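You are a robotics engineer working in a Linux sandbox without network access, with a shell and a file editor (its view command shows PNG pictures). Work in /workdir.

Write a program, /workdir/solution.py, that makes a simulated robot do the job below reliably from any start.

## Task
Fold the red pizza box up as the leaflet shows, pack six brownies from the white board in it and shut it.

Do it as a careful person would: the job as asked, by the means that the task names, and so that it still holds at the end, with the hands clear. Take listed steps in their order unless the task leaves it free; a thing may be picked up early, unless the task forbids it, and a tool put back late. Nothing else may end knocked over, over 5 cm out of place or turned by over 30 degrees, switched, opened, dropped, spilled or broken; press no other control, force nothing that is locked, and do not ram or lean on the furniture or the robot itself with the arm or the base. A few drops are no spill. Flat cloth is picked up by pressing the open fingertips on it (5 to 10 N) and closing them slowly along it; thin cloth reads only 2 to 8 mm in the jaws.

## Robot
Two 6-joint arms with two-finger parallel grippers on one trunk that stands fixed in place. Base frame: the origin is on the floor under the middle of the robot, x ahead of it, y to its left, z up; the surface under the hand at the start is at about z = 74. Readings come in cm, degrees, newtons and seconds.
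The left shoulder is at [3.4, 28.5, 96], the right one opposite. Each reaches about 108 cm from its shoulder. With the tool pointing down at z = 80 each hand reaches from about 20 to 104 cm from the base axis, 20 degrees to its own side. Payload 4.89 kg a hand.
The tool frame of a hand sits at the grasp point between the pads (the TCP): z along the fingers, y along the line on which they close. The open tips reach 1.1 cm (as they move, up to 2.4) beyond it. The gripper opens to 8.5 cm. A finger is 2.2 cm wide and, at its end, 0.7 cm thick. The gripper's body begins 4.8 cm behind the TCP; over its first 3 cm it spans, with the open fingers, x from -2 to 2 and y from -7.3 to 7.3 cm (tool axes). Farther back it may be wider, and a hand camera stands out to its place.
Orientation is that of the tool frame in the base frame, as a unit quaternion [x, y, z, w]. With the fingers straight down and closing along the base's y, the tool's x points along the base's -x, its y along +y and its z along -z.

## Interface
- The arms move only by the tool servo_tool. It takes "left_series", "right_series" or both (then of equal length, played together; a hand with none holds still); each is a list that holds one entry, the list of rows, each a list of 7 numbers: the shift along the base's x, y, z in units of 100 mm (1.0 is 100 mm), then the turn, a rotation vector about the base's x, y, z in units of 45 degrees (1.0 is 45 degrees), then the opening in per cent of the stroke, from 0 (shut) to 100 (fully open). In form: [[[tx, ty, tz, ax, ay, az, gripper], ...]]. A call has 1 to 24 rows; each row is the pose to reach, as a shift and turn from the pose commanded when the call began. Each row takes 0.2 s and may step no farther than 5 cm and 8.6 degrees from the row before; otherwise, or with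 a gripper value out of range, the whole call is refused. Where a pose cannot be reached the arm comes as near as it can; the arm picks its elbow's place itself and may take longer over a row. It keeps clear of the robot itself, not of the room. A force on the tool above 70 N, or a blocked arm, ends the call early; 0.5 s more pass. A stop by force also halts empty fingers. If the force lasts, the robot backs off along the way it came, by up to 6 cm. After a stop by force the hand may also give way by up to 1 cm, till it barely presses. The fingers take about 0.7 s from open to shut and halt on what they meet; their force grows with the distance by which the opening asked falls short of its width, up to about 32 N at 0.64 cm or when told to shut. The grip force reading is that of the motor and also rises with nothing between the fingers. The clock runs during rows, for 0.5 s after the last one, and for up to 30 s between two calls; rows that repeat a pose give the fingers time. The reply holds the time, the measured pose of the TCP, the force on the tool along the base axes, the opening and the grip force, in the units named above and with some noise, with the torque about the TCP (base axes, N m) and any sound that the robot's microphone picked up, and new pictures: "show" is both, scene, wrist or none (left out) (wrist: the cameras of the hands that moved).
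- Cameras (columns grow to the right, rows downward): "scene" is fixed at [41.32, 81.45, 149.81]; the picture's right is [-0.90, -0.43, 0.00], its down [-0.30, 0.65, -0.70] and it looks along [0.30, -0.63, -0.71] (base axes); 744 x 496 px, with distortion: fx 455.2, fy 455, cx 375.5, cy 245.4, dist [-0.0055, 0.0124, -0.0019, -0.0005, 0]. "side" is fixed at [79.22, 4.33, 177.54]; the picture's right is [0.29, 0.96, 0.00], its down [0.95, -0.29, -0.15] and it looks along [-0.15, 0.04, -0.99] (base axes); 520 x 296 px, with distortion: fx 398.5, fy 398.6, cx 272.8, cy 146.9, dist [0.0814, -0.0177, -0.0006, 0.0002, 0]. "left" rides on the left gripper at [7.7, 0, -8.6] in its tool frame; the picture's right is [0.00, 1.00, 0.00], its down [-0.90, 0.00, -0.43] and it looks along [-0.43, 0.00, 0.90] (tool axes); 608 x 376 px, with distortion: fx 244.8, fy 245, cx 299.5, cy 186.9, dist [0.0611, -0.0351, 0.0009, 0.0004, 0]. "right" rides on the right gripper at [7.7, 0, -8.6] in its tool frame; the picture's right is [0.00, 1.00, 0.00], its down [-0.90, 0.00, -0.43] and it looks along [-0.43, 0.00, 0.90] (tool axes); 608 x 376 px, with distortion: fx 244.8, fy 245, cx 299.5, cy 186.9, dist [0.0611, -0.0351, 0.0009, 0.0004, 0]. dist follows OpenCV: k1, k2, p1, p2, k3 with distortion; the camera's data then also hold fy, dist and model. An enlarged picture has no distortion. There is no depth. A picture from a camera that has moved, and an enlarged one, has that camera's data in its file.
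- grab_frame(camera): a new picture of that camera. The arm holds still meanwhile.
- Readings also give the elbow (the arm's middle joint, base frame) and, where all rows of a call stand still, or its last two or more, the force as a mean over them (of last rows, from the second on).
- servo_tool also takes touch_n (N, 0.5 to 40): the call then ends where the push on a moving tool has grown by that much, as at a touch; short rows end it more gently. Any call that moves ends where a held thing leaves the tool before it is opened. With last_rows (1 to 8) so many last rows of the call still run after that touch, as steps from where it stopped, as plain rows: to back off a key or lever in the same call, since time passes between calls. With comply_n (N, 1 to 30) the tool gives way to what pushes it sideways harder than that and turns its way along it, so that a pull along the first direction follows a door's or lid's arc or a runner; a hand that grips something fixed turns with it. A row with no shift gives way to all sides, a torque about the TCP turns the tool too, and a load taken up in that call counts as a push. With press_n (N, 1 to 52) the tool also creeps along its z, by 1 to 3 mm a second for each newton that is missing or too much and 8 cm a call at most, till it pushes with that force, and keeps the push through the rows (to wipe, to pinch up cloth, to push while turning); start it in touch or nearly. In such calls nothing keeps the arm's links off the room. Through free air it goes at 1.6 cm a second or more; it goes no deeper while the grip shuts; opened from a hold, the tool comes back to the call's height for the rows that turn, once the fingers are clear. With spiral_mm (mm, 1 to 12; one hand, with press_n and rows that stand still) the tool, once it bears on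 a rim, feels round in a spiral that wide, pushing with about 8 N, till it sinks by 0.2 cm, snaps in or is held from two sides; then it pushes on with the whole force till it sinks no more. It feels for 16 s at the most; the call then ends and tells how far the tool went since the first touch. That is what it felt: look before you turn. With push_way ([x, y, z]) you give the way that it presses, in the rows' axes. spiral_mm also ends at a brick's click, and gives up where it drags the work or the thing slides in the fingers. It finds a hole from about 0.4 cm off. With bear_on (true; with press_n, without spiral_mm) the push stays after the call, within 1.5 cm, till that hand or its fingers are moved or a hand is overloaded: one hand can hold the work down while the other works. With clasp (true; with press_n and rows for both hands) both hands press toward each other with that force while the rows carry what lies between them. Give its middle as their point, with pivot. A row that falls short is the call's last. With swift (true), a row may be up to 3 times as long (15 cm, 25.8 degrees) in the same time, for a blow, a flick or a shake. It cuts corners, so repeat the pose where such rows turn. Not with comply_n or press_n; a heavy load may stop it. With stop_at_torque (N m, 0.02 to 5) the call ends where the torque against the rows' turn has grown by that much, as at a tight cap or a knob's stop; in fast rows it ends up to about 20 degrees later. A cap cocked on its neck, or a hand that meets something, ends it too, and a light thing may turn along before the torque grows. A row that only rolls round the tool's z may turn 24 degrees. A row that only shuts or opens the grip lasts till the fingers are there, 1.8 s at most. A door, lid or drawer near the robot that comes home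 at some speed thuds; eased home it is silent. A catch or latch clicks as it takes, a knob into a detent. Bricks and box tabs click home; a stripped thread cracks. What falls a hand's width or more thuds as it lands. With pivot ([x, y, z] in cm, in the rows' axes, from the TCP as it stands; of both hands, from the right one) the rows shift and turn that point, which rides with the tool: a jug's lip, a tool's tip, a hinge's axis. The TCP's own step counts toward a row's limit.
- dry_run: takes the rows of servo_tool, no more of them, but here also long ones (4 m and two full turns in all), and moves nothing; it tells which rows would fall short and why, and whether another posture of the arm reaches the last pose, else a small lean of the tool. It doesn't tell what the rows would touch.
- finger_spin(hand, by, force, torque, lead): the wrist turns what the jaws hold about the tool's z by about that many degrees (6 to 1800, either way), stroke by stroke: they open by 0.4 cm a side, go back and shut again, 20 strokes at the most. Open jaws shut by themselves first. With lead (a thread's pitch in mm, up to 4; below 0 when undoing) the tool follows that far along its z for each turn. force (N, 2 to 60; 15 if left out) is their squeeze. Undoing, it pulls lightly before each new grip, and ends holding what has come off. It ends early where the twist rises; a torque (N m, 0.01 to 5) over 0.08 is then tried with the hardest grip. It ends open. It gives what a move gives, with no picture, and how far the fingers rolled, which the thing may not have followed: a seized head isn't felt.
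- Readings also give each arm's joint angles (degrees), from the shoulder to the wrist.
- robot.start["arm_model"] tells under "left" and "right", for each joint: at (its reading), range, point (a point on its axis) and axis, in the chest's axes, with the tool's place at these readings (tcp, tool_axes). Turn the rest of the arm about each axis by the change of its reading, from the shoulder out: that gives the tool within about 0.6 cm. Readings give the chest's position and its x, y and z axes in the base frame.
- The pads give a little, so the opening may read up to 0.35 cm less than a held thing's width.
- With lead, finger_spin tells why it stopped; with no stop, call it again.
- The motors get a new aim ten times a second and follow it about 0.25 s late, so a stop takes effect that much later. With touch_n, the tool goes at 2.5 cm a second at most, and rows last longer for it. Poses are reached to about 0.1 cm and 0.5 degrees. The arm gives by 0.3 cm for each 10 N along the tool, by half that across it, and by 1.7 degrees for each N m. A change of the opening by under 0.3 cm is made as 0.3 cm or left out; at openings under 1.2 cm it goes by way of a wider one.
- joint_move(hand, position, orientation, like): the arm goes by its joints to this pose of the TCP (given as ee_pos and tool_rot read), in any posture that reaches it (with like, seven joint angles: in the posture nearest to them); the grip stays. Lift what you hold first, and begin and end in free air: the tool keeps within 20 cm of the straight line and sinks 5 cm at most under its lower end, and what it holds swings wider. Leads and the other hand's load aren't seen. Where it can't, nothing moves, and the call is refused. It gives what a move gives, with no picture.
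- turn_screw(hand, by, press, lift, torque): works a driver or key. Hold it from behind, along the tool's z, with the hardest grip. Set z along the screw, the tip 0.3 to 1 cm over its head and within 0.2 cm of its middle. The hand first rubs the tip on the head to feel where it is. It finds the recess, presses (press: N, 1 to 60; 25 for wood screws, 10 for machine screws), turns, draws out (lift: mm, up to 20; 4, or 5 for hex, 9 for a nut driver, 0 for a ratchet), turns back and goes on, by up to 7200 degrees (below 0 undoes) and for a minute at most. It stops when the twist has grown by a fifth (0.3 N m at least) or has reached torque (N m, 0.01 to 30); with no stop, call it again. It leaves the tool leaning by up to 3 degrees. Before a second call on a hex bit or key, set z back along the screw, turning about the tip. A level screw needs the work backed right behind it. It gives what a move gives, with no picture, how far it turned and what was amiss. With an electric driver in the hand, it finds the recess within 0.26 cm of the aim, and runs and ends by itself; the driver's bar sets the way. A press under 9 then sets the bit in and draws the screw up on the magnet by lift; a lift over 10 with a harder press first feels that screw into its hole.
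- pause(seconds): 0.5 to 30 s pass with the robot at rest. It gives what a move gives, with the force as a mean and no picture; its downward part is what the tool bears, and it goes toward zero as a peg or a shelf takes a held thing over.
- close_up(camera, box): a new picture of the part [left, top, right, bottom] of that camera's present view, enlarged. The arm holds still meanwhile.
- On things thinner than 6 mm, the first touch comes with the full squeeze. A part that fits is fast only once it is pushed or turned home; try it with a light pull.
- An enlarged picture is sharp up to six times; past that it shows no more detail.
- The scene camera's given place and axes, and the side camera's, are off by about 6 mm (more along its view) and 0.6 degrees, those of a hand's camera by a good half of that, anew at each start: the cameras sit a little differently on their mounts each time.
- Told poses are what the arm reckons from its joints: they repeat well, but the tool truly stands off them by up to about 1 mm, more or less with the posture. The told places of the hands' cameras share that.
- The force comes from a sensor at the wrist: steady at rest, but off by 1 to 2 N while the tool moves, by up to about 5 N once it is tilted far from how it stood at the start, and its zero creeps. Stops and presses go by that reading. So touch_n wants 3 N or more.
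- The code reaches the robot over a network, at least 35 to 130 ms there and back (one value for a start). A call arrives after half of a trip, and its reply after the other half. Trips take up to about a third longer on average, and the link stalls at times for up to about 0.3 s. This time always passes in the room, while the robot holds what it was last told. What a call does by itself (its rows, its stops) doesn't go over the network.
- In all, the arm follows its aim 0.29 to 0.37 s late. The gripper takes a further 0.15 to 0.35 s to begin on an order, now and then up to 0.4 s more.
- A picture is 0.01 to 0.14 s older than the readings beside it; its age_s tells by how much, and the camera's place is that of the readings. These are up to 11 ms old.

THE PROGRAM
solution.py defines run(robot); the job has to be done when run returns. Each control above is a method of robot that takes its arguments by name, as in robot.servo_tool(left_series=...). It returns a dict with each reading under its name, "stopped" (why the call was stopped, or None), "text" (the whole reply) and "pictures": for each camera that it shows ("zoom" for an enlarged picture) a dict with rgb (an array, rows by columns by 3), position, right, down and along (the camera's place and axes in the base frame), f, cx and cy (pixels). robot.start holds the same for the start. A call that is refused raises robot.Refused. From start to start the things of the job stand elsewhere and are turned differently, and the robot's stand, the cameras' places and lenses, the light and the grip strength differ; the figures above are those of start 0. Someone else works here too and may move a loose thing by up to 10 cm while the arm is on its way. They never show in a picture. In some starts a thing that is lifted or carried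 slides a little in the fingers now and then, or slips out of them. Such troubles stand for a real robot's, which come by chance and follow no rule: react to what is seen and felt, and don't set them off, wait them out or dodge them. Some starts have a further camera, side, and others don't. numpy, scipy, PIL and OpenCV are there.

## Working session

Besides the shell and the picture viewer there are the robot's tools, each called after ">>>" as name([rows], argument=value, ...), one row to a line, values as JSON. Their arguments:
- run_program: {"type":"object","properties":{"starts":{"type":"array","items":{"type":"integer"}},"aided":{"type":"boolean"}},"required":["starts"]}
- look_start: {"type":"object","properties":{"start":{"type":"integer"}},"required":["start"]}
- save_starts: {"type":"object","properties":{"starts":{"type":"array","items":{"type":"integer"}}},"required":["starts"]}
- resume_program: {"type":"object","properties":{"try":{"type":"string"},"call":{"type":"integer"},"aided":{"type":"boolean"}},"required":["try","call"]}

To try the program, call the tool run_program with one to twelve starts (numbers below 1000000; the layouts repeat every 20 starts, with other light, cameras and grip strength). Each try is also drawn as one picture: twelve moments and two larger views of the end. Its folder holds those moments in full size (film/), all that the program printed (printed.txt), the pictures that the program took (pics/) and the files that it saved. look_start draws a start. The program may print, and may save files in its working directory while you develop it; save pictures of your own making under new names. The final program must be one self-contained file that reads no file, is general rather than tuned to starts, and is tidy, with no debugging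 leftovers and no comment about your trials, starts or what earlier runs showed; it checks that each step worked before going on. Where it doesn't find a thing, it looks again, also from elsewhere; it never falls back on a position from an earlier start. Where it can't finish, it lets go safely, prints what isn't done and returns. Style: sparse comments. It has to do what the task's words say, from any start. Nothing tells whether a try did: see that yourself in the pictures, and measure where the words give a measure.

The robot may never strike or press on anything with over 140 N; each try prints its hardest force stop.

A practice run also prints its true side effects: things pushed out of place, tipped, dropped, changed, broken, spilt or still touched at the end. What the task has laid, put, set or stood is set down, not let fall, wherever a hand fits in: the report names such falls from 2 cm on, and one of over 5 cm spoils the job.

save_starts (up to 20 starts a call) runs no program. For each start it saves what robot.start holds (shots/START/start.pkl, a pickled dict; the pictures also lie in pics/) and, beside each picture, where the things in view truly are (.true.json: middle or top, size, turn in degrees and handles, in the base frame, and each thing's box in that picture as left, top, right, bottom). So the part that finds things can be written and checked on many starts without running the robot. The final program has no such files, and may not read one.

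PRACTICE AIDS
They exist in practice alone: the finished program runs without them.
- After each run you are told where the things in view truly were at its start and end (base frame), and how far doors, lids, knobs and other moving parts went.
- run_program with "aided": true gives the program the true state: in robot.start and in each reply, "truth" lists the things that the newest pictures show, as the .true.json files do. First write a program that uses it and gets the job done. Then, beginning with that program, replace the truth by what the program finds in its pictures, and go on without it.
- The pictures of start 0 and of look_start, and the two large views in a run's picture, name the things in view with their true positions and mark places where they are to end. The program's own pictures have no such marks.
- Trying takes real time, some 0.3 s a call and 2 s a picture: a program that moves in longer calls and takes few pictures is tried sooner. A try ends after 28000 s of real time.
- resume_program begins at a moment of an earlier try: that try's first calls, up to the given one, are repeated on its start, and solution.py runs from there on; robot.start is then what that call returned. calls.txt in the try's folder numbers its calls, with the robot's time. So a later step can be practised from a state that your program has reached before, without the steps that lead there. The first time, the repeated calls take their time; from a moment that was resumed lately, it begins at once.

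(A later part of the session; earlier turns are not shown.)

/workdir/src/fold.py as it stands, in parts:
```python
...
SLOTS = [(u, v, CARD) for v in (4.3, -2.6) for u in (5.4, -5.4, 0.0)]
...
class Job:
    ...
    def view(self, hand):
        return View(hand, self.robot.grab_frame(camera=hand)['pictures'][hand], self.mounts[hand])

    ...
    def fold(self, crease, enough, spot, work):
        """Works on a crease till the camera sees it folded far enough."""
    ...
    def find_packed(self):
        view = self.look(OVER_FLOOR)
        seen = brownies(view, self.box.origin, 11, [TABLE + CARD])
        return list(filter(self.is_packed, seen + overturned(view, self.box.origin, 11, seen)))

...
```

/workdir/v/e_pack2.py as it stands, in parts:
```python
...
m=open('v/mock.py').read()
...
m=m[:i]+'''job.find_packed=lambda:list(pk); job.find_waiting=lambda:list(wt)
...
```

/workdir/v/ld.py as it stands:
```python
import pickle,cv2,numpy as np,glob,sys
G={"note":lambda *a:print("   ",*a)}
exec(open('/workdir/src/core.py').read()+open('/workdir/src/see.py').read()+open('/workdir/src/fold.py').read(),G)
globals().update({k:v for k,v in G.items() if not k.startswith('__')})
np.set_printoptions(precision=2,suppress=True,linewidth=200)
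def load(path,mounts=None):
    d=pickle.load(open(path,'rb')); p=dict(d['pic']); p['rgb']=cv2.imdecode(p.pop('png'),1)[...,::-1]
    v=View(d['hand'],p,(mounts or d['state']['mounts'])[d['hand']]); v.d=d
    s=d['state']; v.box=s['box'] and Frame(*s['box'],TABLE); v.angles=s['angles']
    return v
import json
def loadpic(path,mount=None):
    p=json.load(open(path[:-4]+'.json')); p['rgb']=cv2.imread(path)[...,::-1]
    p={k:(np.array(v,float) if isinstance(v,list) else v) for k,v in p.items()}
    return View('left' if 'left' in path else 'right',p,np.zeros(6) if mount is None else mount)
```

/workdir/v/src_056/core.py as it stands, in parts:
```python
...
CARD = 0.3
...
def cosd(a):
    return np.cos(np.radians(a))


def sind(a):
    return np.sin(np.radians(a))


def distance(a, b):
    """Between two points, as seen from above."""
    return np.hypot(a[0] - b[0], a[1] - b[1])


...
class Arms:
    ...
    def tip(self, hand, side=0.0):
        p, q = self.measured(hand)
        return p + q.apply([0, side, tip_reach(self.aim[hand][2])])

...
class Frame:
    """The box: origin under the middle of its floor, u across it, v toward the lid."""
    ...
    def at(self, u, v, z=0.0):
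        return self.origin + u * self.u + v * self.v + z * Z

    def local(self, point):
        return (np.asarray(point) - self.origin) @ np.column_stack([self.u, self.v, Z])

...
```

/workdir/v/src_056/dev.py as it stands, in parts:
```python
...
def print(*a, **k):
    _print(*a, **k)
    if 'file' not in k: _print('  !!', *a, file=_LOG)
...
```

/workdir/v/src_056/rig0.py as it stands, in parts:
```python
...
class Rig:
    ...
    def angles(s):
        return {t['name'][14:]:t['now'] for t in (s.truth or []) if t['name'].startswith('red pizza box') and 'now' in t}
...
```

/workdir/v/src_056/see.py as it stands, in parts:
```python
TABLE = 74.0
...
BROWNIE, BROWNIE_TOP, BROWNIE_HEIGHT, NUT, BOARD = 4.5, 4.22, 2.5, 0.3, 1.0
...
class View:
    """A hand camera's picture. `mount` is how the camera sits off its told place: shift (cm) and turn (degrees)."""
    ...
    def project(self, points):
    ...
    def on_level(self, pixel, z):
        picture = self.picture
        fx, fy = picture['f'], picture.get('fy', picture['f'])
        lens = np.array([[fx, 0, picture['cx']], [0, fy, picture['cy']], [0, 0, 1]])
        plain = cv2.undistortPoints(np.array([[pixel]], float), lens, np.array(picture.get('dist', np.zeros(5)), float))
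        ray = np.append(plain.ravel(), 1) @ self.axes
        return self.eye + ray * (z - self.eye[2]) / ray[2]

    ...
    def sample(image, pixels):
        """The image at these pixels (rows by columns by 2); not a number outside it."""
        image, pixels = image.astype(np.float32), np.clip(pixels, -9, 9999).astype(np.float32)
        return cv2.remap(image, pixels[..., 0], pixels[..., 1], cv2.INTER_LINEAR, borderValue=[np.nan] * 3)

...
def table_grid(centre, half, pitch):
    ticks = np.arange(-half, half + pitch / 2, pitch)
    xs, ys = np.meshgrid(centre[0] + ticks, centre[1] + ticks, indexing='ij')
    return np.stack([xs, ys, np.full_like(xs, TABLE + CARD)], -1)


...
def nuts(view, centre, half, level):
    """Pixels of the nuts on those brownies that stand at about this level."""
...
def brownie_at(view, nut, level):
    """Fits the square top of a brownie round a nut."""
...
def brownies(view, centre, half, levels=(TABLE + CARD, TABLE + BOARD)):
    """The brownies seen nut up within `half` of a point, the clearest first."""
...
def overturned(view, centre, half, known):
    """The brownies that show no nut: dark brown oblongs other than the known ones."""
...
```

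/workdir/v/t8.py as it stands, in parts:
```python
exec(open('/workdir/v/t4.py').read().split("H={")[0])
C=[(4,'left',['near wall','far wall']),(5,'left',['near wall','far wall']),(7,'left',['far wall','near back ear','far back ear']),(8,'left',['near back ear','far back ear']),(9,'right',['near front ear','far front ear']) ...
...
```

View /tmp/m.png

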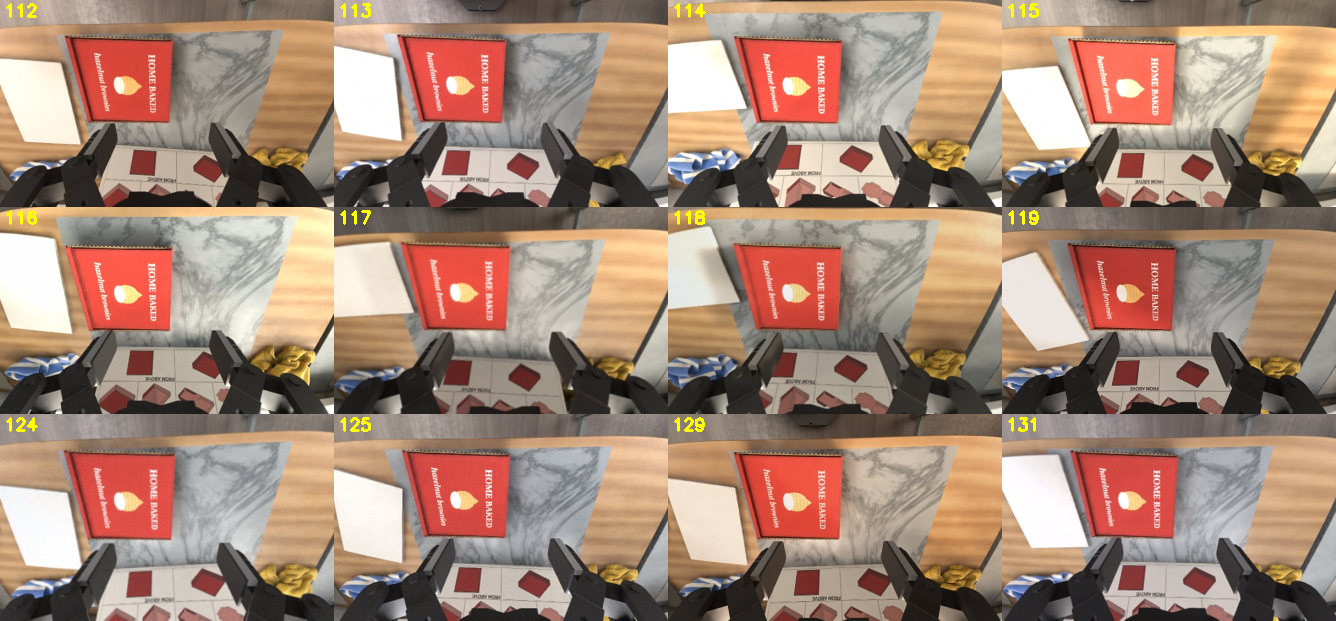

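```bash
cd /workdir && cat > /tmp/t.py <<'E'
import sys; sys.path.insert(0,'/workdir/v')
from ld import *
G['note']=lambda *a:None
fs=sorted(glob.glob('/workdir/runs/056_start115/pics/*_right.png'))
box=Frame(52.5,12.2,-1,TABLE); ims=[]
for f in fs:
    n=int(f.split('/')[-1][:3])
    if n<237: continue
    v=loadpic(f); e=box.local(v.eye)
    if abs(e[2]-27.4)<3 and abs(e[1]+8)<1.5 and e[0]<-8:
        allb=[brownie_at(v,k,TABLE+CARD) for k in nuts(v,box.origin,11,TABLE+CARD)]
        seen=brownies(v,box.origin,11,[TABLE+CARD]); ov=overturned(v,box.origin,11,seen)
        print(n,[(round(float(b.score),2),*box.local(b.foot)[:2].round(0).astype(int).tolist()) for b in allb],[(b.face,box.local(b.foot)[:2].round(0).tolist()) for b in ov])
        im=v.picture['rgb'][20:250,250:530,::-1].copy(); cv2.putText(im,str(n),(4,16),0,.55,(0,255,255),2); ims.append(im)
ims=ims[3:]; ims+=[ims[0]*0]*(-len(ims)%5)
cv2.imwrite('/tmp/m.png',np.vstack([np.hstack(ims[i:i+5]) for i in range(0,len(ims),5)]))
E
python3 /tmp/t.py
```

```text
237 [(0.09, -11, -12), (0.17, -12, 10)] []
238 [(0.08, -12, -10), (0.17, -12, 9)] []
260 [(0.09, -12, -10), (0.21, -12, 9), (0.54, 5, 4)] []
282 [(0.09, -12, -10), (0.18, -12, 9), (0.4, -6, 4), (0.55, 5, 4)] []
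304 [(0.08, -12, -10), (0.17, -12, 9), (0.49, -6, 4), (0.55, 0, 4), (0.59, 5, 4)] []
326 [(0.09, -11, -12), (0.19, -12, 9), (0.48, -6, 4), (0.52, 0, 4), (0.54, 5, -3), (0.56, 5, 4)] []
348 [(0.09, -12, -10), (0.19, -12, 9), (0.49, -6, 4), (0.55, 0, 4), (0.56, 5, -3), (0.55, 5, 4)] []
373 [(0.08, -12, -10), (0.19, -12, 10), (0.45, -6, -3), (0.5, -6, 4), (0.54, 0, 4), (0.58, 5, -3), (0.57, 5, 4), (0.07, 9, 12)] []
395 [(0.09, -11, -12), (0.19, -12, 9), (0.5, -6, 4), (0.54, 0, 4), (0.54, 5, -3), (0.56, 5, 4)] []
413 [(0.08, -12, -10), (0.17, -12, 9), (0.42, -6, -3), (0.49, -6, 4), (0.56, 0, 4), (0.57, 5, -3), (0.59, 5, 4)] []
435 [(0.09, -12, -10), (0.2, -12, 9), (0.5, -6, 4), (0.55, 0, 4), (0.55, 5, -3), (0.55, 5, 4)] []
463 [(0.09, -11, -12), (0.21, -12, 10), (0.43, -6, -3), (0.5, -6, 4), (0.54, 0, 4), (0.57, 5, -2), (0.59, 5, 4)] []
485 [(0.08, -12, -10), (0.2, -12, 9), (0.44, -6, -3), (0.5, -6, 4), (0.52, 0, 4), (0.57, 5, -2), (0.54, 5, 4)] []
513 [(0.09, -11, -11), (0.18, -12, 9), (0.41, -6, -3), (0.47, -6, 4), (0.04, -5, 13), (0.54, 0, 4), (0.58, 5, -2), (0.55, 5, 4)] []
541 [(0.09, -11, -11), (0.17, -12, 9), (0.44, -6, -3), (0.48, -6, 4), (0.03, -6, 11), (0.54, 0, 4), (0.57, 5, -2), (0.56, 5, 4)] []
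562 [(0.1, -11, -12), (0.2, -12, 9), (0.62, -6, -3), (0.5, -6, 4), (0.04, -6, 11), (0.53, 0, 4), (0.5, 0, -3), (0.55, 5, -3), (0.53, 5, 4)] []
564 [(0.1, -11, -12), (0.19, -12, 9), (0.62, -6, -3), (0.48, -6, 4), (0.03, -6, 11), (0.48, 0, -3), (0.54, 0, 4), (0.52, 5, -2), (0.54, 5, 4)] []
```

View /tmp/m.png

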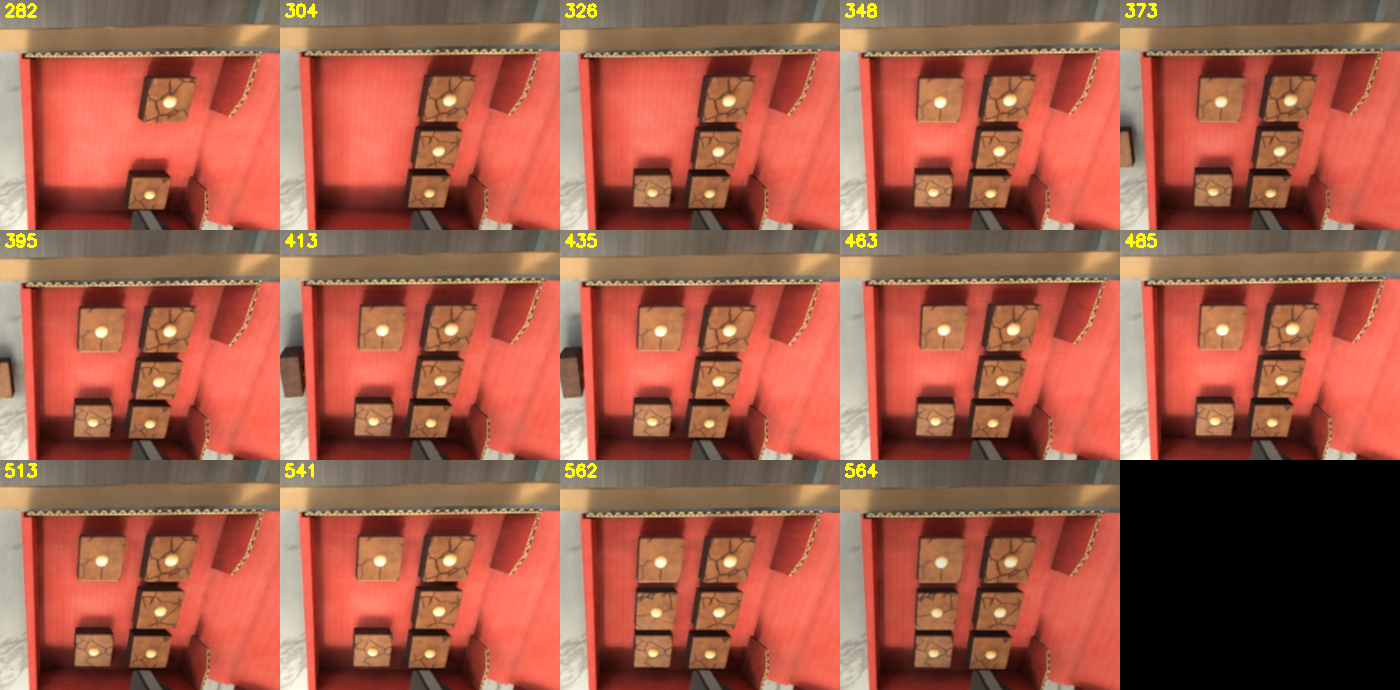

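```bash
cd /workdir && sed -n '/^def nuts/,/^def brownie_at/p;/^def brownies/,/^def overturned/p' src/see.py; cat > /tmp/t.py <<'E'
import sys; sys.path.insert(0,'/workdir/v')
from ld import *
box=Frame(52.5,12.2,-1,TABLE)
for n in (348,373,395):
    v=loadpic(f'/workdir/runs/056_start115/pics/{n}_right.png')
    for s in SLOTS[:5]:
        g=table_grid(box.at(*s),2.4,0.15); g[...,2]=TABLE+CARD+2.8
        plan=cv2.GaussianBlur(v.sample(v.rgb,v.project(g)),(0,0),0.22/0.15)
        i=np.unravel_index((plan[...,1]*(np.hypot(*(g-g.mean((0,1)))[...,:2].transpose(2,0,1))<1.3)).argmax(),plan.shape[:2])
        ring=np.array([plan[np.clip(i[0]+int(round(8.7*cosd(a))),0,32),np.clip(i[1]+int(round(8.7*sind(a))),0,32)] for a in range(0,360,30)])
        print(n,s[:2],plan[i].round(),np.median(ring,0).round(),'g-b',(plan[i][1]-plan[i][2]).round(),(ring[:,1]-ring[:,2]).max().round(),'gmax',ring[:,1].max().round())
E
python3 /tmp/t.py
```

```text
def nuts(view, centre, half, level):
    """Pixels of the nuts on those brownies that stand at about this level."""
    pitch = 0.15
    grid = table_grid(centre, half, pitch)
    grid[..., 2] = level + BROWNIE_HEIGHT + NUT
    pixels = view.project(grid)
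    plan = np.nan_to_num(view.sample(view.rgb, pixels), nan=255)
    r, g, b = cv2.GaussianBlur(plan, (0, 0), 0.22 / pitch).transpose(2, 0, 1)
    shifts = np.rint(1.3 / pitch * np.array([(cosd(a), sind(a)) for a in range(0, 360, 30)])).astype(int)
    ring = np.array([np.roll([r, g, b], shift, (1, 2)) for shift in shifts])
    yellow, crust = (g - b - (ring[:, 1] - ring[:, 2]).max(0)) / (g + 10), np.median(ring, 0)
    found = (yellow > 0.06) & (r > g) & (g > 0.6 * r) & (crust[0] > crust[1]) & (crust[1] > 0.5 * crust[0])
    count, labels = cv2.connectedComponents(found.astype(np.uint8))
    return [np.average(pixels[labels == k], 0, yellow[labels == k]) for k in range(1, count)]


def brownie_at(view, nut, level):
def brownies(view, centre, half, levels=(TABLE + CARD, TABLE + BOARD)):
    """The brownies seen nut up within `half` of a point, the clearest first."""
    found, seen = [], [brownie_at(view, nut, level) for level in levels for nut in nuts(view, centre, half, level)]
    for brownie in sorted(seen, key=lambda b: -b.score):
        if brownie.score > 0.24 and all(distance(brownie.foot, other.foot) > 3 for other in found):
            found.append(brownie)
    return found


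def overturned(view, centre, half, known):
348 (5.4, 4.3) [244. 224. 156.] [165. 104.  68.] g-b 68.0 41.0 gmax 113.0
348 (-5.4, 4.3) [250. 239. 196.] [164. 102.  66.] g-b 43.0 45.0 gmax 121.0
348 (0.0, 4.3) [251. 242. 193.] [178. 112.  71.] g-b 49.0 43.0 gmax 119.0
348 (5.4, -2.6) [246. 230. 170.] [184. 126.  89.] g-b 60.0 41.0 gmax 140.0
348 (-5.4, -2.6) [252. 243. 203.] [193. 126.  83.] g-b 39.0 47.0 gmax 134.0
373 (5.4, 4.3) [239. 210. 147.] [152.  95.  62.] g-b 63.0 38.0 gmax 103.0
373 (-5.4, 4.3) [236. 221. 175.] [149.  93.  60.] g-b 46.0 41.0 gmax 110.0
373 (0.0, 4.3) [243. 229. 184.] [161. 101.  64.] g-b 46.0 40.0 gmax 109.0
373 (5.4, -2.6) [239. 212. 149.] [168. 116.  81.] g-b 62.0 38.0 gmax 128.0
373 (-5.4, -2.6) [240. 229. 192.] [177. 115.  76.] g-b 37.0 43.0 gmax 123.0
395 (5.4, 4.3) [242. 225. 167.] [165. 104.  68.] g-b 58.0 41.0 gmax 113.0
395 (-5.4, 4.3) [250. 240. 199.] [165. 103.  67.] g-b 41.0 45.0 gmax 120.0
395 (0.0, 4.3) [251. 239. 186.] [176. 110.  70.] g-b 53.0 43.0 gmax 119.0
395 (5.4, -2.6) [248. 227. 160.] [185. 127.  88.] g-b 66.0 40.0 gmax 137.0
395 (-5.4, -2.6) [252. 244. 210.] [191. 125.  83.] g-b 34.0 46.0 gmax 134.0
```

```bash
cd /workdir && cp src/see.py /tmp/see_old.py && python3 - <<'E'
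s=open('src/see.py').read()
old=s[s.index("    yellow, crust = (g - b"):s.index("def brownie_at")]
new='''    yellower, brighter = (g - b - (ring[:, 1] - ring[:, 2]).max(0)) / (g + 10), (g - ring[:, 1].max(0)) / (g + 10)
    spot, crust = np.maximum(yellower, 0.3 * brighter), np.median(ring, 0)  # in glare a nut is white
    found = (spot > 0.06) & (r > 0.97 * g) & (g > 0.6 * r) & (crust[0] > crust[1]) & (crust[1] > 0.5 * crust[0])
    count, labels = cv2.connectedComponents(found.astype(np.uint8))
    return [np.average(pixels[labels == k], 0, spot[labels == k]) for k in range(1, count)]


'''
open('src/see.py','w').write(s.replace(old,new))
E
cat > v/nuteval.py <<'E'
import sys,os; os.environ['OMP_NUM_THREADS']='1'; os.environ['OPENBLAS_NUM_THREADS']='1'
sys.path.insert(0,'/workdir/v')
from ld import *
from multiprocessing import Pool
import collections
cv2.setNumThreads(1); G['note']=lambda *a:None
O={'note':lambda *a:None}; exec(open('/workdir/src/core.py').read()+open('/tmp/see_old.py').read(),O)
def one(d):
    C=collections.Counter(); msgs=[]
    for f in sorted(glob.glob(d+'/view*.pkl'))[33:]:
        v=load(f)
        if v.hand!='right' or not v.d['truth'] or v.angles['back']<20 or v.angles['back']>60: continue
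        T=[np.array(t['centre']) for t in v.d['truth'] if t['name']=='brownie']
        e=v.box.local(v.eye); tip=v.d['aim']['right'][0]; op=v.d['aim']['right'][2]
        for gain in (0.5,1,1.3,1.7):
            p=dict(v.picture); p['rgb']=np.clip(p['rgb']*float(gain),0,255).astype(np.uint8); w=View('right',p,v.d['state']['mounts']['right'])
            for name,M in (('old',O),('new',G)):
                if op>8 and abs(e[1]+8)<1.5 and e[2]<30:
                    kind='box'; got=[b.foot for b in M['brownies'](w,v.box.origin,11,[TABLE+CARD])]
                    got=[g for g in got if (abs(v.box.local(g))[:2]<9).all()]; want=[t for t in T if (abs(v.box.local(t))[:2]<9).all()]
                elif op>8:
                    kind='board'; got=[b.foot for b in M['brownies'](w,w.eye+8*X,28)]
                    got=[g for g in got if not (abs(v.box.local(g))[:2]<9).all()]; want=[t for t in T if not (abs(v.box.local(t))[:2]<9).all()]
                elif op<4.3:
                    kind='hand'; want=[t for t in T if distance(t,tip)<1.5 and abs(t[2]-tip[2])<3]
                    if not want: continue
                    lv=want[0][2]-1.25; got=[w.on_level(n,lv+2.8) for n in M['nuts'](w,tip,5.5,lv)]; got=[g for g in got if abs(g[1]-tip[1])<1.2 and -3.4<g[0]-tip[0]<1.5]
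                else: continue
                ds=[min([distance(t,g) for g in got]+[99]) for t in want]; fp=sum(min([distance(t,g) for t in T]+[99])>1.2 for g in got)
                k=(kind,gain,name); C[k+('n',)]+=len(ds); C[k+('miss',)]+=sum(x>1.2 for x in ds); C[k+('fp',)]+=fp; C[k+('err',)]+=sum(x*x for x in ds if x<=1.2)
                if name=='new' and gain==1 and (fp or any(x>1.2 for x in ds)): msgs.append(f'{f[-24:-4]} {kind} fp={fp} miss={sum(x>1.2 for x in ds)}')
    return C,msgs
if __name__=='__main__':
    C=collections.Counter(); MS=[]
    with Pool(2) as p:
        for c,m in p.imap(one,[d for a in sys.argv[1:] for d in sorted(glob.glob(f'/workdir/runs/{a}_*'))]): C.update(c); MS+=m
    for k in sorted({k[:2] for k in C}): print(k,'n',C[k+('old','n')],*[f"| {n} miss {C[k+(n,'miss')]} fp {C[k+(n,'fp')]} rms {(C[k+(n,'err')]/max(1,C[k+(n,'n')]-C[k+(n,'miss')]))**.5:.2f}" for n in ('old','new')])
    print(MS[:30])
E
time timeout 570 python3 v/nuteval.py 052
```

```text
('board', 0.5) n 271 | old miss 0 fp 0 rms 0.30 | new miss 0 fp 0 rms 0.30
('board', 1) n 271 | old miss 0 fp 0 rms 0.28 | new miss 0 fp 0 rms 0.28
('board', 1.3) n 271 | old miss 9 fp 0 rms 0.28 | new miss 0 fp 0 rms 0.28
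('board', 1.7) n 271 | old miss 153 fp 0 rms 0.28 | new miss 106 fp 0 rms 0.28
('box', 0.5) n 335 | old miss 0 fp 0 rms 0.34 | new miss 0 fp 0 rms 0.34
('box', 1) n 335 | old miss 0 fp 0 rms 0.34 | new miss 0 fp 0 rms 0.34
('box', 1.3) n 335 | old miss 0 fp 0 rms 0.34 | new miss 0 fp 0 rms 0.34
('box', 1.7) n 335 | old miss 4 fp 0 rms 0.33 | new miss 0 fp 0 rms 0.33
('hand', 0.5) n 291 | old miss 0 fp 0 rms 0.56 | new miss 0 fp 0 rms 0.56
('hand', 1) n 291 | old miss 0 fp 0 rms 0.56 | new miss 0 fp 0 rms 0.56
('hand', 1.3) n 291 | old miss 0 fp 0 rms 0.58 | new miss 0 fp 0 rms 0.58
('hand', 1.7) n 291 | old miss 0 fp 0 rms 0.64 | new miss 0 fp 0 rms 0.64
[]
real	2m19.427s
user	4m16.420s
sys	0m14.578s
```

```bash
cd /workdir && cat > /tmp/t.py <<'E'
import sys; sys.path.insert(0,'/workdir/v')
from ld import *
G['note']=lambda *a:None
box=Frame(52.5,12.2,-1,TABLE)
for n in (348,395,435):
    v=loadpic(f'/workdir/runs/056_start115/pics/{n}_right.png')
    print(n,[(round(float(b.score),2),*box.local(b.foot)[:2].round(1).tolist()) for b in brownies(v,box.origin,11,[TABLE+CARD])])
    print('   seeded',[round(float(brownie_at(v,v.project(box.at(*s)+BROWNIE_HEIGHT*Z),TABLE+CARD).score),2) for s in SLOTS])
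for n in (238,260):
    v=loadpic(f'/workdir/runs/056_start115/pics/{n}_right.png')
    print(n,'   seeded',[round(float(brownie_at(v,v.project(box.at(*s)+BROWNIE_HEIGHT*Z),TABLE+CARD).score),2) for s in SLOTS])
ims=[]
for d in sorted(glob.glob('/workdir/runs/052_*'))[:4]:
    for f in sorted(glob.glob(d+'/view*.pkl'))[33:]:
        v=load(f)
        if v.hand=='right' and v.d['aim']['right'][2]>8 and v.box.local(v.eye)[1]<-18 and v.angles['back']>20: break
    p=dict(v.picture); p['rgb']=np.clip(p['rgb']*1.7,0,255).astype(np.uint8); w=View('right',p,v.d['state']['mounts']['right'])
    ns=nuts(w,w.eye+8*X,28,TABLE+BOARD); print(d[-7:],len(ns),sorted([round(float(brownie_at(w,k,TABLE+BOARD).score),2) for k in ns])[::-1][:8])
    im=p['rgb'][...,::-1].copy()
    for k in ns: cv2.circle(im,tuple(int(x) for x in k),2,(255,0,0),-1)
    ims.append(im[40:270,170:440])
v=loadpic('/workdir/runs/056_start115/pics/240_right.png'); print([round(float(b.score),2) for b in brownies(v,v.eye+8*X,28)]); ims.append(v.picture['rgb'][40:270,170:440,::-1])
cv2.imwrite('/tmp/m.png',np.hstack(ims))
E
python3 /tmp/t.py
```

```text
348 [(0.57, 4.9, -2.8), (0.55, 4.9, 3.9), (0.54, -0.3, 3.9), (0.51, -5.6, 3.9), (0.46, -5.5, -2.9)]
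   seeded [0.57, 0.49, 0.52, 0.6, 0.46, 0.03]
395 [(0.57, 4.9, 4.0), (0.54, 4.8, -2.7), (0.53, -0.3, 4.0), (0.53, -5.6, 4.0), (0.45, -5.5, -2.7)]
   seeded [0.58, 0.51, 0.52, 0.57, 0.45, 0.03]
435 [(0.56, 4.9, 3.9), (0.56, 4.8, -2.7), (0.53, -0.3, 3.9), (0.52, -5.7, 3.9), (0.45, -5.6, -2.8)]
   seeded [0.58, 0.5, 0.51, 0.6, 0.45, 0.02]
238    seeded [0.07, 0.05, 0.03, 0.06, 0.05, 0.05]
260    seeded [0.56, 0.05, 0.03, 0.05, 0.04, 0.04]
start24 1 [0.06]
start28 6 [0.67, 0.63, 0.16, 0.03, 0.03, 0.02]
start29 10 [0.68, 0.65, 0.61, 0.61, 0.44, 0.39, 0.18, 0.12]
start30 8 [0.65, 0.62, 0.61, 0.6, 0.54, 0.52, 0.14, 0.06]
[0.76, 0.71, 0.67, 0.61, 0.57, 0.57]
```

View /tmp/m.png

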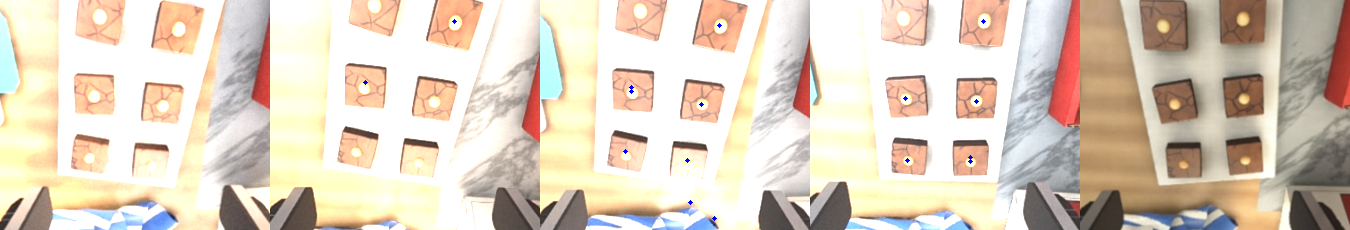

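```bash
cd /workdir && python3 - <<'E'
s=open('src/see.py').read()
s=s.replace("0.3 * brighter","0.4 * brighter")
old=s[s.index("def brownies(view"):s.index("    for brownie in sorted(seen")]
new='''def brownies(view, centre, half, levels=(TABLE + CARD, TABLE + BOARD), expected=()):
    """The brownies seen nut up within `half` of a point, or by their outline where expected; the clearest first."""
    found, seen = [], [brownie_at(view, nut, level) for level in levels for nut in nuts(view, centre, half, level)]
    seen += [brownie_at(view, view.project(foot + BROWNIE_HEIGHT * Z), foot[2]) for foot in expected]
'''
open('src/see.py','w').write(s.replace(old,new))
s=open('src/fold.py').read()
old="seen = brownies(view, self.box.origin, 11, [TABLE + CARD])"
assert old in s
s=s.replace(old,"seen = brownies(view, self.box.origin, 11, [TABLE + CARD], [self.box.at(*slot) for slot in self.filled])")
open('src/fold.py','w').write(s)
E
awk '$2>195 && $2<290' runs/056_start118/calls.txt | awk '{printf "%s:%s:%s ",$1,$2,substr($4,1,1)}'; echo; head -3 runs/056_start118/calls.txt; grep -h -A9 "squeez\|pinched" runs/052_start30/log.txt | head -5; sed -n '/arms.clicks = 0/,/def fold_wing/p' src/fold.py; timeout 400 python3 v/nuteval.py 048
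```

```text
114:196.1:s 115:197.0:s 116:198.9:s 117:199.8:s 118:203.9:s 119:205.8:s 120:206.9:s 121:208.2:s 122:209.5:s 123:209.6:g 124:212.1:s 125:213.1:s 126:213.2:g 127:214.7:s 128:216.1:s 129:218.0:s 130:218.1:g 131:221.5:s 132:224.4:s 133:225.9:s 134:226.8:s 135:228.5:s 136:229.4:s 137:233.5:s 138:235.6:s 139:240.3:s 140:242.6:s 141:244.5:s 142:246.0:s 143:248.7:s 144:251.4:s 145:252.9:s 146:254.7:s 147:257.2:s 148:260.0:s 149:261.1:s 150:262.2:p 151:264.1:s 152:266.1:s 153:266.2:g 154:269.7:s 155:269.8:g 156:271.3:s 157:272.7:s 158:274.6:s 159:274.7:g 160:277.6:s 161:279.3:s 162:281.2:s 163:282.7:s 164:284.2:s 165:287.1:s 166:289.7:s 
1 1.3 s servo_tool
2 3.0 s servo_tool
3 3.1 s grab_frame
201 pinched r tip=[ -0.05 -16.06   2.69] F=[-0.5  0.3 -0.2] op=0.29 gf=28.7 oF=[ 1.  3. 36.] 
204 front up r tip=[-0.09 -9.62  7.38] F=[-1.  -5.9  0.1] op=0.29 gf=28.4 oF=[ 0.  3. 36.] 
209 look#30 r [52.54 20.26] 0.3 q=101/138=0.73 d=0.09 err=[ 0.04 -0.04] 0.3 front=45/46
216 roll r tip=[-3.53 -7.7   7.  ] F=[-2.5  2.1 14.7] op=0.0 gf=24.4 oF=[ 1.  3. 34.] 
222 taken l tip=[ 5.1  -6.38  7.02] F=[-4.2  4.1 25.2] op=0.0 gf=23.5 oF=[-0.  1. -0.] 
        arms.clicks = 0
        arms.press('right', 25, 6, bear_on=True)
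        self.log('bearing', 'right')
        if not 0.6 < arms.opening('right') < 1.8:
            raise Failed('the two walls did not come together')
        arms.move('left', arms.shifted('left', -1.8 * Z), step=0.45, touch_n=5)
        for _ in range(4):
            clicked = arms.clicks >= 2  # they click a little short of home
            arms.press('left', 52, 10)
            self.log('pressed', 'left')
            if clicked:
                break
        arms.press('left', 45, 4)
        arms.move('left', arms.shifted('left', 4 * Z), finger('left', 3, -12, 10))

    def latch_front(self):
        for _ in range(5):
            try:
                self.roll_inner_wall()
            except Failed as trouble:
                print(f'inner wall: {trouble}')
            if self.arms.clicks:
                self.fixed = LATCHED
                self.angles.update(LATCHED)
                return
            for hand in HANDS:
                self.lift_off(hand, 11)
            self.angles.update(top=12.0, inner=55.0)
            self.approach('right', self.stance(OVER_FRONT))
            self.look(OVER_FRONT, 'front', 'inner')
            self.hold('left', 6.5, 30, 20, OVER_FRONT)
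        raise Failed('the tabs did not click home')

    def fold_wing(self, sign):
('board', 0.5) n 269 | old miss 4 fp 0 rms 0.25 | new miss 0 fp 0 rms 0.25
('board', 1) n 269 | old miss 4 fp 0 rms 0.25 | new miss 0 fp 0 rms 0.24
('board', 1.3) n 269 | old miss 25 fp 1 rms 0.25 | new miss 6 fp 1 rms 0.25
('board', 1.7) n 269 | old miss 186 fp 4 rms 0.26 | new miss 76 fp 4 rms 0.27
('box', 0.5) n 331 | old miss 0 fp 0 rms 0.34 | new miss 0 fp 0 rms 0.35
('box', 1) n 331 | old miss 0 fp 0 rms 0.34 | new miss 0 fp 0 rms 0.34
('box', 1.3) n 331 | old miss 1 fp 0 rms 0.34 | new miss 0 fp 0 rms 0.34
('box', 1.7) n 331 | old miss 20 fp 0 rms 0.34 | new miss 3 fp 0 rms 0.34
('hand', 0.5) n 299 | old miss 0 fp 1 rms 0.48 | new miss 0 fp 1 rms 0.48
('hand', 1) n 299 | old miss 0 fp 1 rms 0.48 | new miss 0 fp 1 rms 0.48
('hand', 1.3) n 299 | old miss 0 fp 1 rms 0.49 | new miss 0 fp 1 rms 0.49
('hand', 1.7) n 299 | old miss 0 fp 1 rms 0.54 | new miss 0 fp 1 rms 0.54
['/048_start38/view067 hand fp=1 miss=0']
```

```bash
cd /workdir && ls && wc -l src/*.py solution.py && diff -r src v/src_056 | head -80
```

```text
__pycache__
b.sh
final.py
geo.py
mont.py
pics
poses.pkl
runs
shots
show.sh
solution.py
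src
start0
v
   196 src/core.py
    63 src/dev.py
    31 src/e1.py
    25 src/e2.py
    25 src/e3.py
    35 src/e4.py
    38 src/e5.py
    31 src/e6.py
    31 src/e7.py
   917 src/fold.py
     1 src/m0.py
    69 src/m1.py
    13 src/m2.py
    49 src/m3.py
     8 src/p1.py
    68 src/rig0.py
   347 src/see.py
  1402 solution.py
  3349 total
diff -r src/fold.py v/src_056/fold.py
683c683
<         seen = brownies(view, self.box.origin, 11, [TABLE + CARD], [self.box.at(*slot) for slot in self.filled])
---
>         seen = brownies(view, self.box.origin, 11, [TABLE + CARD])
diff -r src/see.py v/src_056/see.py
295,297c295,296
<     yellower, brighter = (g - b - (ring[:, 1] - ring[:, 2]).max(0)) / (g + 10), (g - ring[:, 1].max(0)) / (g + 10)
<     spot, crust = np.maximum(yellower, 0.4 * brighter), np.median(ring, 0)  # in glare a nut is white
<     found = (spot > 0.06) & (r > 0.97 * g) & (g > 0.6 * r) & (crust[0] > crust[1]) & (crust[1] > 0.5 * crust[0])
---
>     yellow, crust = (g - b - (ring[:, 1] - ring[:, 2]).max(0)) / (g + 10), np.median(ring, 0)
>     found = (yellow > 0.06) & (r > g) & (g > 0.6 * r) & (crust[0] > crust[1]) & (crust[1] > 0.5 * crust[0])
299c298
<     return [np.average(pixels[labels == k], 0, spot[labels == k]) for k in range(1, count)]
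---
>     return [np.average(pixels[labels == k], 0, yellow[labels == k]) for k in range(1, count)]
319,320c318,319
< def brownies(view, centre, half, levels=(TABLE + CARD, TABLE + BOARD), expected=()):
<     """The brownies seen nut up within `half` of a point, or by their outline where expected; the clearest first."""
---
> def brownies(view, centre, half, levels=(TABLE + CARD, TABLE + BOARD)):
>     """The brownies seen nut up within `half` of a point, the clearest first."""
322d320
<     seen += [brownie_at(view, view.project(foot + BROWNIE_HEIGHT * Z), foot[2]) for foot in expected]
```

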